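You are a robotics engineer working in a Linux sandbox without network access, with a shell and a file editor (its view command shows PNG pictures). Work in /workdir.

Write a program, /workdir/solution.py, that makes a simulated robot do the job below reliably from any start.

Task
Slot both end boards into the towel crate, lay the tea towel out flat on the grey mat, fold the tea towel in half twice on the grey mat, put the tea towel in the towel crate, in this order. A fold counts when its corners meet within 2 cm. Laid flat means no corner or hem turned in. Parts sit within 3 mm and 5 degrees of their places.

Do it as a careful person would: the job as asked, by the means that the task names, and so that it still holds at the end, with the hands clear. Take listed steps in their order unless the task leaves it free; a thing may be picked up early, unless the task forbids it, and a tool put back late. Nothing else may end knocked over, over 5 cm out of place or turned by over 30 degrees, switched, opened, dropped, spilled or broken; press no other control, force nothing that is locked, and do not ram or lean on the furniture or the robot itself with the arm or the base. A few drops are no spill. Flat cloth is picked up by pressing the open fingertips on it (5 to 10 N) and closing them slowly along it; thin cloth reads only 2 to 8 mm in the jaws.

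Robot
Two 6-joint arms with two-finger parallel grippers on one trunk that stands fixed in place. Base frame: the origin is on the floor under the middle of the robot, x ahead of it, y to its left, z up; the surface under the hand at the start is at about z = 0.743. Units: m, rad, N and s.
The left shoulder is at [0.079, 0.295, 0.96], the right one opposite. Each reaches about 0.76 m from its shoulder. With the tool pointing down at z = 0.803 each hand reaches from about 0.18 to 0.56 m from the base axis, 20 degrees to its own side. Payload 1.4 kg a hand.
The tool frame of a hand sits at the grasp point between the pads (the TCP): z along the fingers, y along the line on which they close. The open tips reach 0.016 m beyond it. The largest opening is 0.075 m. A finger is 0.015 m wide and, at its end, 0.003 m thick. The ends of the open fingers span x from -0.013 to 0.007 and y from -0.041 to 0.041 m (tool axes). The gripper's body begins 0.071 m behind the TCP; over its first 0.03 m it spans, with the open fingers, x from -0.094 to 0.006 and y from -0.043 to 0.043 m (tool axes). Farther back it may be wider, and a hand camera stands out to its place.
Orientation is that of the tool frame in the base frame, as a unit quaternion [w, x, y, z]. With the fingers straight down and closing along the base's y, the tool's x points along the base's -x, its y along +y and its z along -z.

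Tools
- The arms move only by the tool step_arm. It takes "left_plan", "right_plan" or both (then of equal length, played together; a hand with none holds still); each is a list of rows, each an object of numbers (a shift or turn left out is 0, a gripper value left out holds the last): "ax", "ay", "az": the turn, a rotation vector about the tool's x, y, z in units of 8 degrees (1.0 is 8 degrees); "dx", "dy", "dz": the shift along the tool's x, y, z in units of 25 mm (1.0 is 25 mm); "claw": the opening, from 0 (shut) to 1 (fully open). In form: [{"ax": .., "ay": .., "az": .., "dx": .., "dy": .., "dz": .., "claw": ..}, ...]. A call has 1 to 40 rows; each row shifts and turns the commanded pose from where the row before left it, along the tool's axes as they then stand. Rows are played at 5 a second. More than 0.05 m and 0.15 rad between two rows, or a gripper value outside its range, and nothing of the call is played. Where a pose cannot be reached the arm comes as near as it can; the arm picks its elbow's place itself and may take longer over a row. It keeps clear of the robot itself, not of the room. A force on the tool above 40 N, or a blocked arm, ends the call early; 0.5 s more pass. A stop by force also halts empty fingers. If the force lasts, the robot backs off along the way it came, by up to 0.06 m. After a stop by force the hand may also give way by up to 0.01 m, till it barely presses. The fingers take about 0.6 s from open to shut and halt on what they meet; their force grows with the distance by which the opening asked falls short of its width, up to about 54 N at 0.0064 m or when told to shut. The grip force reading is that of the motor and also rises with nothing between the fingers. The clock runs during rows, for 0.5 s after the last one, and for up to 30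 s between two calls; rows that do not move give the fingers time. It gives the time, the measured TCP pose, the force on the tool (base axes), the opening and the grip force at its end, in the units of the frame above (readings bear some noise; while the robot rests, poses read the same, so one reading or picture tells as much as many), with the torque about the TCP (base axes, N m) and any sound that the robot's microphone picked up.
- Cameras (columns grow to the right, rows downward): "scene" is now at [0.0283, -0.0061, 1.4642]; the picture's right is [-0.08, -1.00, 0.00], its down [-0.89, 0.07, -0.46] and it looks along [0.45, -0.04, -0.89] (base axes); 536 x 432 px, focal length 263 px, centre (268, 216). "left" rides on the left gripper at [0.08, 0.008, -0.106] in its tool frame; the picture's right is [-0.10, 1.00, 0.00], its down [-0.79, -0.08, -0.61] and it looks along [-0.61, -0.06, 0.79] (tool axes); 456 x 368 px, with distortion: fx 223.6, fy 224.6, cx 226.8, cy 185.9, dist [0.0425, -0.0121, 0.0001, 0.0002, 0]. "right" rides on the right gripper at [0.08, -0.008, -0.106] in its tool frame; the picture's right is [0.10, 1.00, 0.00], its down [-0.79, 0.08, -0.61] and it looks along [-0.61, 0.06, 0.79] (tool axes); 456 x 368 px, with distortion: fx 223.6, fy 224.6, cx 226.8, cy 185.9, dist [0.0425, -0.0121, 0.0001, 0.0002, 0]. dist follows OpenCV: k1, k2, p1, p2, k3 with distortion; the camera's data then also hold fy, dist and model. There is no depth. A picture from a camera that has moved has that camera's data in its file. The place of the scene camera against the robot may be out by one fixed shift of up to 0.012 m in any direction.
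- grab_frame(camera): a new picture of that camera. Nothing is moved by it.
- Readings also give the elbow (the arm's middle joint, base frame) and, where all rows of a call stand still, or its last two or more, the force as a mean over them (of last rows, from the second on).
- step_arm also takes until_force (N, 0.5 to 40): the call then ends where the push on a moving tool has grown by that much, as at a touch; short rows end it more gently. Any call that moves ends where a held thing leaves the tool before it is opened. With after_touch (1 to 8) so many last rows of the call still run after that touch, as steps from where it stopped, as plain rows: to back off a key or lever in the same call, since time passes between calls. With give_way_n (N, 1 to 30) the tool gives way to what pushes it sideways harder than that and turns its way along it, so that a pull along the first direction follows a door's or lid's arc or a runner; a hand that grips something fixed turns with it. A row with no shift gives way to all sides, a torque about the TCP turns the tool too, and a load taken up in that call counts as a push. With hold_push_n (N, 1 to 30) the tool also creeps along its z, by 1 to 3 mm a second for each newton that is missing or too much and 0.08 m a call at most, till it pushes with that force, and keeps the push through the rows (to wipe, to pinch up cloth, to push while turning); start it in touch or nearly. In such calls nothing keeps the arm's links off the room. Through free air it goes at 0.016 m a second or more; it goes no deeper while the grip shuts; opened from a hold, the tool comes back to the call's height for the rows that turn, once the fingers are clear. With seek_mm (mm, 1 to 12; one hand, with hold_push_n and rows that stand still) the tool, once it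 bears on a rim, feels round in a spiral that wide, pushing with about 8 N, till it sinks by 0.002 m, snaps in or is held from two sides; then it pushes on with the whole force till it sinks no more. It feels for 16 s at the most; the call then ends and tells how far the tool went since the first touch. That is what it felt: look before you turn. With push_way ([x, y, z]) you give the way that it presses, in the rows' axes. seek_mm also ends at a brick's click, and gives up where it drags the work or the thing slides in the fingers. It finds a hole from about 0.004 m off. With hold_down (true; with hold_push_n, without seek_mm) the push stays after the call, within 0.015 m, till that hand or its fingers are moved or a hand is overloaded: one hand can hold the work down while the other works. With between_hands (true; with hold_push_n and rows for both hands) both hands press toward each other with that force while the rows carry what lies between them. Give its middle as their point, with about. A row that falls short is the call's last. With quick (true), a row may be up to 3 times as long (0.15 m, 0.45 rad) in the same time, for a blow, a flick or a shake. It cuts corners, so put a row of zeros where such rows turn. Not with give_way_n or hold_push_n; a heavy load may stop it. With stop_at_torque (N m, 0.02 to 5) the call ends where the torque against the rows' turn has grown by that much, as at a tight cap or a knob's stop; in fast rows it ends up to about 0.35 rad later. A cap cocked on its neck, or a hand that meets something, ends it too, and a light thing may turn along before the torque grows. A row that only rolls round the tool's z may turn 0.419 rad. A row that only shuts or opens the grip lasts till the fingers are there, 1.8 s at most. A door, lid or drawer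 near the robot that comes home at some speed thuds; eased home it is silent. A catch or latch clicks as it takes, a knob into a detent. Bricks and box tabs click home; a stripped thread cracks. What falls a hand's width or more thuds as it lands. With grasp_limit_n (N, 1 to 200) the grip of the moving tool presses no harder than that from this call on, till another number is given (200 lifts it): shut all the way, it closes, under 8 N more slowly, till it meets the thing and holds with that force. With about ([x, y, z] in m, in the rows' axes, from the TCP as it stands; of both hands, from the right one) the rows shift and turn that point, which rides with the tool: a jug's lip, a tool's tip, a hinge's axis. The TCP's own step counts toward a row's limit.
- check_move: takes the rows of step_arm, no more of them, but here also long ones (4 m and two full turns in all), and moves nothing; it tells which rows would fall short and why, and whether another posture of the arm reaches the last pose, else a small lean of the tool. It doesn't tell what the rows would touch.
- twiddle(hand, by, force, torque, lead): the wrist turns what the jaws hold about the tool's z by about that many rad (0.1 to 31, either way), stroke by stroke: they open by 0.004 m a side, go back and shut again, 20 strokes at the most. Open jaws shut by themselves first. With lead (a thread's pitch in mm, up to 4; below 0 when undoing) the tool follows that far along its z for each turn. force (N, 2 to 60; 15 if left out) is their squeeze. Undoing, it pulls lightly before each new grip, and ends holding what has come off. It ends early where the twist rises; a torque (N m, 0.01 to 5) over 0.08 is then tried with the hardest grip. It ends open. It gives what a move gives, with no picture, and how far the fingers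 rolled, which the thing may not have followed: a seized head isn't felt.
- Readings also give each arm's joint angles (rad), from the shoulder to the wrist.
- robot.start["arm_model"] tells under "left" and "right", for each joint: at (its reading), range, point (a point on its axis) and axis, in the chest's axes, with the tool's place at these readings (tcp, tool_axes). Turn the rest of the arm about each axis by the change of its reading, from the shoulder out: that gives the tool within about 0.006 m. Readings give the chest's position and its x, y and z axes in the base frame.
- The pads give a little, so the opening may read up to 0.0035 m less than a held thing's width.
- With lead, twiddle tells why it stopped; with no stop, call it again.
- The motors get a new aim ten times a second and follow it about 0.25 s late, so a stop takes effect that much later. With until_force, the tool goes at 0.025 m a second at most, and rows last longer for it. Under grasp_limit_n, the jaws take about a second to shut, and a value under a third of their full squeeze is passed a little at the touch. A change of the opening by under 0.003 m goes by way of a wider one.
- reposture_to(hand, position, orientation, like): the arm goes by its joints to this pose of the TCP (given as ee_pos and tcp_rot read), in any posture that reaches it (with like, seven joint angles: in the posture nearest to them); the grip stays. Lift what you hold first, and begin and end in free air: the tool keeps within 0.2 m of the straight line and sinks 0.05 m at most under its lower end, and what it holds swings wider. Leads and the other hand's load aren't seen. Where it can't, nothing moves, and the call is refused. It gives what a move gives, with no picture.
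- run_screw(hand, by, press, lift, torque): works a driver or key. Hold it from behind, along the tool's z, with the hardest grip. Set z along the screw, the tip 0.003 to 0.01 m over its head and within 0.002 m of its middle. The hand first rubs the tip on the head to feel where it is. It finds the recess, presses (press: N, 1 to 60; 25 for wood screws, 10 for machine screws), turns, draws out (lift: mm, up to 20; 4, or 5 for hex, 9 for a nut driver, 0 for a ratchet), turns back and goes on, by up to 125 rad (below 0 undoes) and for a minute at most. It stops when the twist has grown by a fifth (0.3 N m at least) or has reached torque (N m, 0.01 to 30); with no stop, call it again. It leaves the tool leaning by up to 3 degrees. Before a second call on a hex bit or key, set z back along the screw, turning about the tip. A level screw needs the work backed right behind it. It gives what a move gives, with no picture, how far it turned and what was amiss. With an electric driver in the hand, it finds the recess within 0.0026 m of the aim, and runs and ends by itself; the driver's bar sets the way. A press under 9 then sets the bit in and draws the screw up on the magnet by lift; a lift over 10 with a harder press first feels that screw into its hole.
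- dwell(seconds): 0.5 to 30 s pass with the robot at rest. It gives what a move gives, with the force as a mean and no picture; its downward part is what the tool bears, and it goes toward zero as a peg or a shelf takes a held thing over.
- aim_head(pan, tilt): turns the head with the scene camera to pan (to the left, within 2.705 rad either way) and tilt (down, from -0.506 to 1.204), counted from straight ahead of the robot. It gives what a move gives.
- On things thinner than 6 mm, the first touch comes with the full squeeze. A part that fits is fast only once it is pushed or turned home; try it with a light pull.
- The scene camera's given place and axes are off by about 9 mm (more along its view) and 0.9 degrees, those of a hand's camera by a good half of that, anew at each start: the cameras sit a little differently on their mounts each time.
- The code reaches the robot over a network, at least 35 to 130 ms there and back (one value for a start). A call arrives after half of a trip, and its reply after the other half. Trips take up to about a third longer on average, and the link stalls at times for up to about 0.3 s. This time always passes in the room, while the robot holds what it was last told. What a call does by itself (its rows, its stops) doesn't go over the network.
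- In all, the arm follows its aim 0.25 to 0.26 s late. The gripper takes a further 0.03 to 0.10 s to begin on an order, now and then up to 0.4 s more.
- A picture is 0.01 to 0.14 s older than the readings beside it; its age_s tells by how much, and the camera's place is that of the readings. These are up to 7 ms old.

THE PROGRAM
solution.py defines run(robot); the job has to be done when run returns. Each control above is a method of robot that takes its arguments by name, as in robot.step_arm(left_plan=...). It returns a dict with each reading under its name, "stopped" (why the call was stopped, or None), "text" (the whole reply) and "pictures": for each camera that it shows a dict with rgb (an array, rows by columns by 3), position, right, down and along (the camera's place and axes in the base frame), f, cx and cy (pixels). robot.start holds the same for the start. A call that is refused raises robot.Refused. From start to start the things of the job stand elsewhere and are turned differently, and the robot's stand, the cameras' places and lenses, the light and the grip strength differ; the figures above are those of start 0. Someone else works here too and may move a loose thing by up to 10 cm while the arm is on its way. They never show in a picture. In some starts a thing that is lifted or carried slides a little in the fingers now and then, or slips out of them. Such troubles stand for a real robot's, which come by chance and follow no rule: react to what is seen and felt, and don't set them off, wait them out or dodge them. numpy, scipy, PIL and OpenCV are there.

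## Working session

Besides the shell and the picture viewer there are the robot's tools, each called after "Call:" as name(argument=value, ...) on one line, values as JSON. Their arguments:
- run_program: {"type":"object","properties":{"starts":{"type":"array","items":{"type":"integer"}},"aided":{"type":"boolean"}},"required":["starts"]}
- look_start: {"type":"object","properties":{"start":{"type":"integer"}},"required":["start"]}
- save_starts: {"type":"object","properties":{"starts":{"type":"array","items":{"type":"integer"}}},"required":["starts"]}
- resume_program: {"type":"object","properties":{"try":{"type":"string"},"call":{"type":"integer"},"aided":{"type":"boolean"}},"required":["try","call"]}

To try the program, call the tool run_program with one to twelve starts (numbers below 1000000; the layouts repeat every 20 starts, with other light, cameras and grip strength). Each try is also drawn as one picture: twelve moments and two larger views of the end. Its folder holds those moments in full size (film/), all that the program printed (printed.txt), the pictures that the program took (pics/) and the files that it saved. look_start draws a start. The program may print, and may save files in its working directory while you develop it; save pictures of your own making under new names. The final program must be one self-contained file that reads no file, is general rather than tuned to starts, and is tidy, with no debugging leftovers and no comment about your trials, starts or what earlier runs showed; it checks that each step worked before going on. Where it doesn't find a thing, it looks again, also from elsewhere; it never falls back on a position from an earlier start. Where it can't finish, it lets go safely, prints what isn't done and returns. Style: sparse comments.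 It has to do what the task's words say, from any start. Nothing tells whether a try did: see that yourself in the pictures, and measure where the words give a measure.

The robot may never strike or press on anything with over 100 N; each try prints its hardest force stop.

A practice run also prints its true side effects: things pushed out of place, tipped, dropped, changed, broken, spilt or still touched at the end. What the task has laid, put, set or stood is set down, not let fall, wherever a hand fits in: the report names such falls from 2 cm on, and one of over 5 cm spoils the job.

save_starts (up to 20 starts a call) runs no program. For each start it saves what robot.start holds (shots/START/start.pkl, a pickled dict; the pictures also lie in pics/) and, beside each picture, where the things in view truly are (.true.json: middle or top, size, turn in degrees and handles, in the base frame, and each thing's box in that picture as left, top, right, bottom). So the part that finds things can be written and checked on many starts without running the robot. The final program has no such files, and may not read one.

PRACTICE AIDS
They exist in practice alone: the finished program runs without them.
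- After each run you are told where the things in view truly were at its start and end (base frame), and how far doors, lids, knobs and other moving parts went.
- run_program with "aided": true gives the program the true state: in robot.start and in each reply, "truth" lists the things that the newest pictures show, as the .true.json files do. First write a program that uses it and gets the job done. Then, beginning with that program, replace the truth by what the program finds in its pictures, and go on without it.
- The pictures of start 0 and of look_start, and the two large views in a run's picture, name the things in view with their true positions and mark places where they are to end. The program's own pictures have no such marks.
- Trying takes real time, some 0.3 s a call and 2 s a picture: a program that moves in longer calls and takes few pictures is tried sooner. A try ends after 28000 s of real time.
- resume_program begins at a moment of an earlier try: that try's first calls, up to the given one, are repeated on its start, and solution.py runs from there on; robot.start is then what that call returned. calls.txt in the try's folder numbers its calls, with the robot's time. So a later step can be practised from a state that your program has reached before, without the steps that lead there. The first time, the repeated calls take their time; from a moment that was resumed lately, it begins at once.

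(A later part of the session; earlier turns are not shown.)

View /workdir/tmp/v.png

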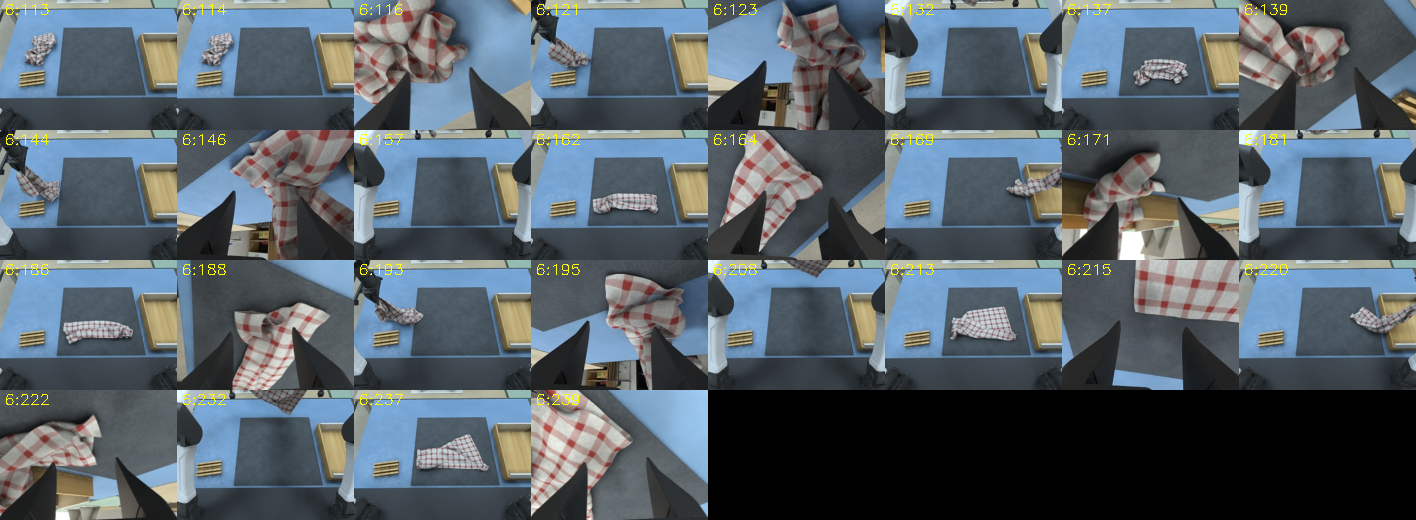

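```bash
cd /workdir && cat src/e_boards.py; cat build.py mkall
```

```text
# ---------------------------------------------------------------- the end boards

ON_ITS_FACE = turn((np.pi / 2, 0, 0))
HALF_TURN = pose((0, 0, 0), turn(np.pi * UP))
LEAD = BOARD / 2 * (1, 0, -1)
TRAIL = BOARD / 2 * (-1, 0, -1)
SEAT = CRATE[2] - PLANK
PROPPED = [(0, 0, 0), (0.026, 0, 0.22), (0.026, 0, -0.22), (0.01, 0.7, 0), (0.01, -0.7, 0), (SEAT, 0, 0)]


def whiteness(rgb):
    return np.maximum(rgb[..., 0] - 2.0 * np.ptp(rgb, axis=-1), 0)


def bright_bars(chart, allowed, width, count):
    """The middles and headings of the clearest white bars of a board's length and that width."""
    side = int(norm(chart.seen.shape))
    white = np.float32(np.minimum(whiteness(chart.rgb), 190) * chart.seen)
    long, wide = int(BOARD[0] / chart.step), int(width / chart.step)
    best, headings = np.zeros(white.shape, np.float32), np.zeros(white.shape)
    for degrees in np.arange(0, 180, 1.5 if wide < 10 else 5):
        warp = cv2.getRotationMatrix2D(np.float32(white.shape[::-1]) / 2, float(degrees), 1)
        warp[:, 2] += (side - np.array(white.shape[::-1])) / 2
        lines = cv2.blur(cv2.warpAffine(white, warp, (side, side)), (long, 1))
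        beside = (np.roll(lines, wide // 2 + 3, 0) + np.roll(lines, -(wide // 2 + 3), 0)) / 2
        score = cv2.erode(lines, np.ones(((wide - 2) * 3 // 4 | 1, 1))) - 0.8 * beside
        score = cv2.warpAffine(score, warp, white.shape[::-1], flags=cv2.WARP_INVERSE_MAP | cv2.INTER_LINEAR) * allowed
        headings[score > best] = np.radians(90 - degrees)
        best = np.maximum(best, score)
    for _ in range(count):
        cell = np.unravel_index(best.argmax(), best.shape)
        if best[cell] < 35:
            return
        middle, way = chart.points[cell], level(headings[cell])
        yield middle, headings[cell]
        offsets = chart.points - middle
        best[(np.abs(offsets @ way) < BOARD[0]) & (np.abs(offsets @ np.cross(UP, way)) < 0.012 + width)] = 0


def upright(frame):
    return abs(frame[2, 2]) > 0.65


def tilted(frame):
    return np.abs(frame[2, :3]).max() < 0.99


def levelled(frame, z):
    """A board's frame at that height, with its long edges level."""
    along = frame[:3, 0]
    return pose(at(frame[:3, 3], z), turn(np.arcsin(along[2]) * unit(np.cross(UP, along))) @ frame[:3, :3])


def edge_grip(along, lean):
    """A hand on a board's top edge, in the board's frame; its camera is over the leading end."""
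    return pose((along, 0, BOARD[2] / 2 - 0.009), downward(np.pi, lean, 0.0))


SLOTTING_GRIP = edge_grip(0.043, np.radians(28))
CARRYING_GRIPS = [edge_grip(along, lean) for along in (0.03, 0.0, -0.03) for lean in (0.15, 0.0, -0.2, 0.35, -0.4)]
FACE_GRIP = pose((-0.045, TIP - BOARD[1] / 2 - 0.002, 0), ON_ITS_FACE.T @ downward(np.pi))


def in_slot(offsets, depths, roll):
    """A board in a slot's frame; offsets: along, and across at either end; depths: of its two lower corners."""
    along, lead, trail = offsets
    rotation = turn(UP * (lead - trail) / BOARD[0]) @ turn((0, (depths[0] - depths[1]) / BOARD[0], 0)) @ turn((roll, 0, 0))
    return pose((LEAD[0] + along, lead, -depths[0]) - rotation @ LEAD, rotation)


class Joiner:
    """Brings the boards from their rest by way of the mat into the slots of the crate."""

    STANDING = np.array([0.012, 0.008, 0.0002, 0.01, 0.001, 0.04])
    LYING = np.array([0.012, 0.006, 0.012, 0.08, 0.05, 0.05])
    IN_HAND = np.array([0.006, 0.001, 0.0002, 0.003, 0.003, 0.01])
    ROLL = 0.25

    def __init__(self, world):
        self.world, self.body = world, world.body
        self.part = self.hand = self.grip = self.offsets = None

    def paleness(self, view, frame):
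        """The share of a board at that place which has a board's colour in the picture."""
        heights = np.full(5, 0.5) if self.world.within("crate", frame[:3, 3], CRATE[:2] / 2) and upright(frame) else np.linspace(-0.1, 0.42, 5)
        spots = np.array(list(itertools.product(np.linspace(-0.46, 0.46, 16), (0,), heights))) * BOARD
        pixels = view.project(apply(frame, spots))
        rgb = sample(view.smooth, pixels)[sample(view.hidden, pixels, cv2.BORDER_CONSTANT, 1) == 0]
        pale = (np.ptp(rgb, axis=1) < 0.22 * rgb.max(1)) & (rgb.min(1) > 95) & (rgb[:, 0] < 1.12 * rgb[:, 1])
        return pale.sum() / max(len(pale), 20)

    def guesses(self, view):
        """Where boards may be: in the slots, on the mat, or standing, lying or propped on the crate where white bars show."""
        world = self.world
        yield from (self.spot(), *(shifted(slot, UP * (BOARD[2] / 2 - SEAT)) for slot in self.slots()))
        for rotation, height, width, count in ((np.eye(3), BOARD[2], BOARD[1], 12), (ON_ITS_FACE, BOARD[1], BOARD[2], 5)):
            chart = Chart(view, MAT_Z + height, world.frames["table"][:3, 3], TABLE[::-1], 0.002)
            allowed = world.within("table", view.on_level(chart.pixels, TABLE_Z), TABLE / 2 - 0.025)
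            for middle, angle in bright_bars(chart, allowed, width, count):
                ground = TABLE_Z + PLANK if world.within("crate", middle, CRATE[:2] / 2) else MAT_Z
                for rise, roll, pitch in PROPPED[:None if world.within("crate", middle, CRATE[:2] / 2 + 0.1) else 1]:
                    centre = view.on_level(view.project(middle), ground + rise + height) - UP * height / 2
                    yield pose(centre, turn(angle * UP) @ turn((roll, pitch, 0)) @ rotation)

    def find(self):
        """Looks over the table; returns the boards that show."""
        world = self.world
        self.body.park()
        view = world.overview()
        for part in BOARDS:
            world.frames.pop(part, None)
        world.find_crate(view)
        guesses, found = [guess for guess in self.guesses(view) if self.paleness(view, guess) > 0.1], []
        for part in BOARDS:
            fits = []
            for guess in guesses:
                world.frames[part] = guess
                fit = world.refine(view, {part: self.freedom(guess)}, (3, 2, 1.5))
                frame = fit.frames[part]
                if all(norm(apply(inverse(world.frames[other]), frame[:3, 3]) / (5, 1, 2)) > 0.03 for other in found):
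                    fits.append((fit.share(part) * self.paleness(view, frame) ** 2 - 0.1 * tilted(guess) - 0.2 * (guess[2, 3] > 0.8), frame))
            fits.sort(key=lambda option: -option[0])
            note('  fits', [(round(float(a), 2), mm(f[:3, 3])) for a, f in fits if a > .15])
            if not fits or fits[0][0] < 0.3:
                world.frames.pop(part, None)
                break
            world.frames[part] = fits[0][1]
            world.cover(view, apply(fits[0][1], np.array(list(itertools.product((-0.5, 0.5), repeat=3))) * BOARD * (1, 1, 0.8)))
            found.append(part)
        return found

    def freedom(self, frame):
        return self.STANDING if upright(frame) and not tilted(frame) else self.LYING

    def slots(self):
        """The frames of both slots at the crate's rim, the farther first, with y pointing out of the crate."""
        slots = [self.world.frames["crate"] @ pose((side * SLOT_X, 0, CRATE[2]), turn(-side * np.pi / 2 * UP)) for side in (-1, 1)]
        return sorted(slots, key=lambda slot: -slot[0, 3])

    def seated(self, part, slot):
        ends = apply(inverse(slot) @ self.world.frames[part], [(side * BOARD[0] / 2, 0, 0) for side in (-1, 1)])
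        off = np.abs(ends + (0, 0, SEAT - BOARD[2] / 2)) - (BOARD[0] / 2, 0, 0)
        return upright(self.world.frames[part]) and (np.abs(off) < (0.025, 0.008, 0.008)).all()

    @staticmethod
    def overhang(view, frame):
        """How far the leading end of a standing board shows beyond that of its frame; None if it does not show."""
        reach = np.arange(-0.03, 0.04, 0.0005)
        pixels = view.project(apply(frame, BOARD / 2 * (1, 0, 1) + np.outer(reach, (1, 0, 0))))
        rgb = sample(view.smooth, pixels)
        beyond = (rgb < 0.75 * np.median(rgb[:10], axis=0)).any(1) & (sample(view.hidden, pixels, cv2.BORDER_CONSTANT, 1) == 0)
        return reach[beyond][0] if beyond.any() and upright(frame) else None

    def sight(self, hand, part, loose, starts):
        """Refits a board and other loose parts in a hand's camera, as seen from that hand; tells whether its end shows."""
        world, fits = self.world, []
        view = world.peek(hand)
        for world.frames[part] in starts:
            fits.append(world.refine(view, loose, (12, 6, 3, 2)))
        fit = max(fits, key=lambda fit: fit.share() * fit.count())
        overhang = self.overhang(view, fit.frames[part])
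        if overhang is not None:
            world.frames = fit.frames | {part: fit.frames[part] @ pose((overhang, 0, 0))}
            fit = world.refine(view, loose, (3, 2))
        note('  sight', overhang, {part: (fit.count(part), round(float(fit.share(part)), 2)) for part in loose}, truth_of('end board'), truth_of('towel crate')[:1])
        back = self.body.tool(hand) @ world.mount[hand] @ inverse(view.pose)
        for thing in loose:
            if fit.count(thing) < 15 or fit.share(thing) < 0.25:
                raise Failed(f"the {thing} is not where it was expected")
            world.frames[thing] = back @ fit.frames[thing]
        return overhang is not None

    def grip_for(self, hand, place, grips):
        """The roomiest of these grips on a board at that place, whichever way round the board is taken."""
        body, options = self.body, []
        for flip, spin, grip in itertools.product((0, np.pi), (np.eye(4), HALF_TURN), grips):
            frame = place @ pose((0, 0, 0), turn((flip, 0, 0))) @ spin
            tools = [shifted(frame @ grip, UP * rise) for rise in (0, 0.06)]
            if tools[0][2, 2] < -0.5:
                room = min(min(body.room(hand, tool) - 0.03, 10 * body.off_trunk(hand, tool, 0.016), 0.1) for tool in tools)
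                options.append((room * (2 + SIDE[hand] * frame[1, 0]), frame, grip))
        room, frame, grip = max(options, key=lambda option: option[0], default=(-1, None, None))
        return (frame, grip) if room > 0 else None

    def take(self, hand, part, frame, grip):
        self.body.travel({hand: shifted(frame @ grip, UP * 0.06)}, width=0.05)
        starts = [shifted(frame, across * np.cross(UP, frame[:3, 0])) for across in (0, 0.009, -0.009, 0.018, -0.018)]
        self.sight(hand, part, {part: self.freedom(frame)}, starts)
        self.clasp(hand, part, grip, UP, 0.03 if upright(frame) else OPENING)

    def clasp(self, hand, part, grip, back, width):
        body, frame = self.body, self.world.frames[part]
        goal = shifted(frame @ grip, -body.astray(hand))
        width += np.clip(2 * body.off_trunk(hand, goal, width) - 0.004, -0.015, 0)
        body.jaws({hand: width})
        body.move(hand, shifted(goal, back * 0.035), speed=0.05)
        body.move(hand, goal, speed=0.05)
        body.step({hand: [(goal, share * width) for share in (0.75, 0.5, 0.3, 0, 0)]})
        note('took', hand, body.width(hand), mm((body.tool(hand) - frame @ grip)[:3, 3]))
        if body.width(hand) < 0.003:
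            raise Failed(f"the {hand} hand has missed the {part}")
        self.part, self.hand = part, hand
        self.grip = shifted(grip, ((inverse(frame) @ body.tool(hand)) - grip)[:3, 3] * (1 - np.abs(grip[:3, 1])))

    def held(self):
        if self.body.width(self.hand) < 0.003:
            raise Failed(f"the {self.part} has slipped out of the hand")
        self.world.frames[self.part] = self.body.tool(self.hand) @ inverse(self.grip)
        return self.world.frames[self.part]

    def bring(self, *frames, speed=0.15):
        foot = apply(inverse(self.grip), (LEAD + TRAIL) / 2)
        self.body.move(self.hand, *(self.body.in_reach(self.hand, frame @ self.grip, foot) for frame in frames), speed=speed)
        return self.held()

    def carry(self, goal):
        arm = self.body.arms[self.hand]
        start, end = (pose(at(frame[:3, 3], max(frame[2, 3], 0.862)), frame[:3, :3]) for frame in (self.held(), goal))
        self.bring(start, speed=0.08)
        between = [arm.forward(joints) @ inverse(self.grip) for joints in np.linspace(arm.joints(start @ self.grip), arm.joints(end @ self.grip), 7)]
        return self.bring(*(levelled(frame, end[2, 3]) for frame in between[1:-1]), end, goal)

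    def release(self, hand, back=UP):
        body = self.body
        here = body.tool(hand)
        body.step({hand: [(here, None)] + [(here, body.width(hand) + more) for more in (0, 0.0025, 0.0055, 0.0055, 0.013, 0.023)]})
        if hand == self.hand:
            self.hand = None
        body.move(hand, body.in_reach(hand, shifted(here, back * 0.05)), speed=0.08)

    def hand_over(self):
        """Tilts a board that is held across its face, so that the other hand can take it by its edge."""
        giver, taker = self.hand, OTHER[self.hand]
        offered = pose((0.42, 0.0, 0.88), downward(0.0, np.pi / 4, -SIDE[giver] * np.pi / 2))
        frame, grip = self.grip_for(taker, self.carry(offered @ inverse(self.grip)), [edge_grip(0.04, 0.0)]) or (None, None)
        if frame is None:
            raise Failed(f"the {self.part} cannot be handed over")
        self.world.frames[self.part] = frame
        self.body.travel({taker: shifted(frame @ grip, 0.08 * frame[:3, 2])})
        self.clasp(taker, self.part, grip, frame[:3, 2], 0.04)
        self.release(giver, -offered[:3, 2])
        self.body.park([giver])

    def spot(self):
        """Where a board on the mat is within reach of either hand."""
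        return pose(at(self.world.frames["mat"][:3, 3] + (-0.08, 0.08, 0), MAT_Z + BOARD[2] / 2), turn(2.2 * UP))

    def set_down(self):
        body, hand = self.body, self.hand
        lying = pose((0, 0, (BOARD[1] - BOARD[2]) / 2), ON_ITS_FACE) if body.width(hand) > 0.03 else np.eye(4)
        goal = max((self.spot() @ spin @ lying for spin in (np.eye(4), HALF_TURN)),
                   key=lambda frame: min(body.room(hand, frame @ self.grip), 0.08) - 0.01 * gap(frame @ self.grip, body.tool(hand))[1])
        self.carry(shifted(goal, UP * 0.015))
        self.bring(shifted(goal, -UP * body.sink(hand, 2)), speed=0.03)
        note('stood', mm((self.held() - goal)[:3, 3]), body.force(hand), truth_of('end board'))
        self.release(hand)

    def ease(self, slot, wanted, depths, roll, steps=1, until=None):
        """Presses the board toward these depths and works it sideways to the wanted offsets, or till a corner has dropped in."""
        for _ in range(steps):
            ends = apply(inverse(slot) @ self.held(), [LEAD, TRAIL])
            error = np.nan_to_num(np.array(wanted, float) / 1000 - (ends[0, 0] - LEAD[0], *ends[:, 1]))
            if steps > 1 and (np.abs(error).max() < 0.0008 or until is not None and ends[until, 2] < -0.0065):
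                break
            self.offsets += error.clip(-0.0025, 0.0025) if steps > 1 else error
            self.bring(slot @ in_slot(self.offsets, np.array(depths) / 1000, roll), speed=0.03)
        ends = apply(inverse(slot) @ self.held(), [LEAD, TRAIL])
        note('  ease', wanted, depths, _, mm(self.offsets), mm([ends[0, 0] - LEAD[0], *ends[:, 1]]), mm(-ends[:, 2]), [t for t in truth_of('end board') if norm(np.array(t[0]) / 1000 - slot[:3, 3]) < .1], truth_of('towel crate')[:1])
        return ends

    def feel_in(self, slot, sweep):
        """Leans the board onto one lower edge and wipes first its leading corner, then the trailing one, into the slots."""
        self.ease(slot, (-3.5, sweep + 1, sweep + 3), (-14, -38), self.ROLL)
        self.ease(slot, (-3.5, sweep + 1, sweep + 3), (-7, -35), self.ROLL)
        self.ease(slot, (-3.5, sweep + 1, sweep + 3), (17, -13), self.ROLL)
        self.ease(slot, (-3.5, -sweep, sweep + 3), (17, -13), self.ROLL, 8, until=0)
        self.ease(slot, (sweep, None, sweep + 3), (17, -13), self.ROLL, 4)
        self.offsets[0] += 0.0015 * sweep
        self.ease(slot, (None, None, None), (17, 17), self.ROLL)
        self.ease(slot, (None, None, -sweep), (17, 17), self.ROLL, 8, until=1)
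        self.offsets[0] -= 0.001
        if self.ease(slot, (None, 0, 0), (30, 30), 0.0)[:, 2].max() > -0.012:
            return False
        home = 1000 * (SEAT + self.body.sink(self.hand, 10))
        self.offsets /= 2
        ends = self.ease(slot, (None, None, None), (home, home), 0.0)
        return ends[:, 2].max() < 0.01 - SEAT and np.abs(ends[:, 1]).max() < 0.009

    def insert(self, number):
        body, hand = self.body, self.hand
        hover = in_slot((0, -0.022, -0.022), (-0.02, -0.02), self.ROLL)
        self.carry(self.slots()[number] @ hover)
        for sweep in (1.5, 2.5, 4):
            if not self.sight(hand, self.part, {self.part: self.IN_HAND, "crate": 0.008 * World.SLIDING}, [self.held()]):
                raise Failed(f"the {self.part} has slid in the fingers")
            self.grip = inverse(self.world.frames[self.part]) @ body.tool(hand)
            note('  grip', mm(10 * (self.grip - SLOTTING_GRIP)[:3, 3]), np.degrees(turn_vector(self.grip[:3, :3] @ SLOTTING_GRIP[:3, :3].T)), mm(body.astray(hand)))
            slot = self.slots()[number]
            ends = apply(inverse(slot) @ body.aim(hand) @ inverse(self.grip), [LEAD, TRAIL])
            self.offsets = np.array([ends[0, 0] - LEAD[0], *ends[:, 1]])
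            if self.feel_in(slot, sweep):
                return self.release(hand)
            self.bring(slot @ in_slot(self.offsets, (-0.015, -0.015), 0), slot @ hover, speed=0.05)
        raise Failed(f"the {self.part} does not find its slots")

    def advance(self):
        """Does the next thing that is due; True once both boards sit in the crate."""
        parts, slots = self.find(), self.slots()
        free = [number for number, slot in enumerate(slots) if not any(self.seated(part, slot) for part in parts)]
        loose = [part for part in parts if not any(self.seated(part, slot) for slot in slots)]
        note('boards', [mm(self.world.frames[part][:3, 3]) for part in parts], free, truth_of('end board'))
        if not free:
            return True
        if not loose:
            raise Failed("no loose board is to be seen")
        part = min(loose, key=lambda part: self.world.frames[part][1, 3] - self.world.frames[part][0, 3])
        place = self.world.frames[part]
        hold = self.grip_for("right", place, [SLOTTING_GRIP])
        if hold:
            self.take("right", part, *hold)
            self.insert(free[0])
            return False
        for hand in HANDS:
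            grips = [grip for grip in CARRYING_GRIPS if self.grip_for(hand, self.spot(), [grip])]
            hold = self.grip_for(hand, place, grips if upright(place) else [FACE_GRIP])
            if hold:
                self.take(hand, part, *hold)
                if not upright(place):
                    self.hand_over()
                self.set_down()
                return False
        raise Failed(f"the {part} is out of reach")

    def put_down(self):
        if self.hand and self.body.width(self.hand) > 0.003:
            self.body.park([OTHER[self.hand]])
            self.set_down()
        self.hand = None
import sys,pickle
parts=sys.argv[1:]
s=''.join(open(p).read() for p in parts)
if any('z_dev' in p for p in parts):
    s+='\n_ARM_MODEL='+repr(pickle.load(open('shots/0/start.pkl','rb'))['arm_model'])+'\n'
open('solution.py','w').write(s)
compile(s,'solution.py','exec')
#!/bin/bash
cd /workdir; ./mk $(ls src/[e-w]_*.py) "$@"
```

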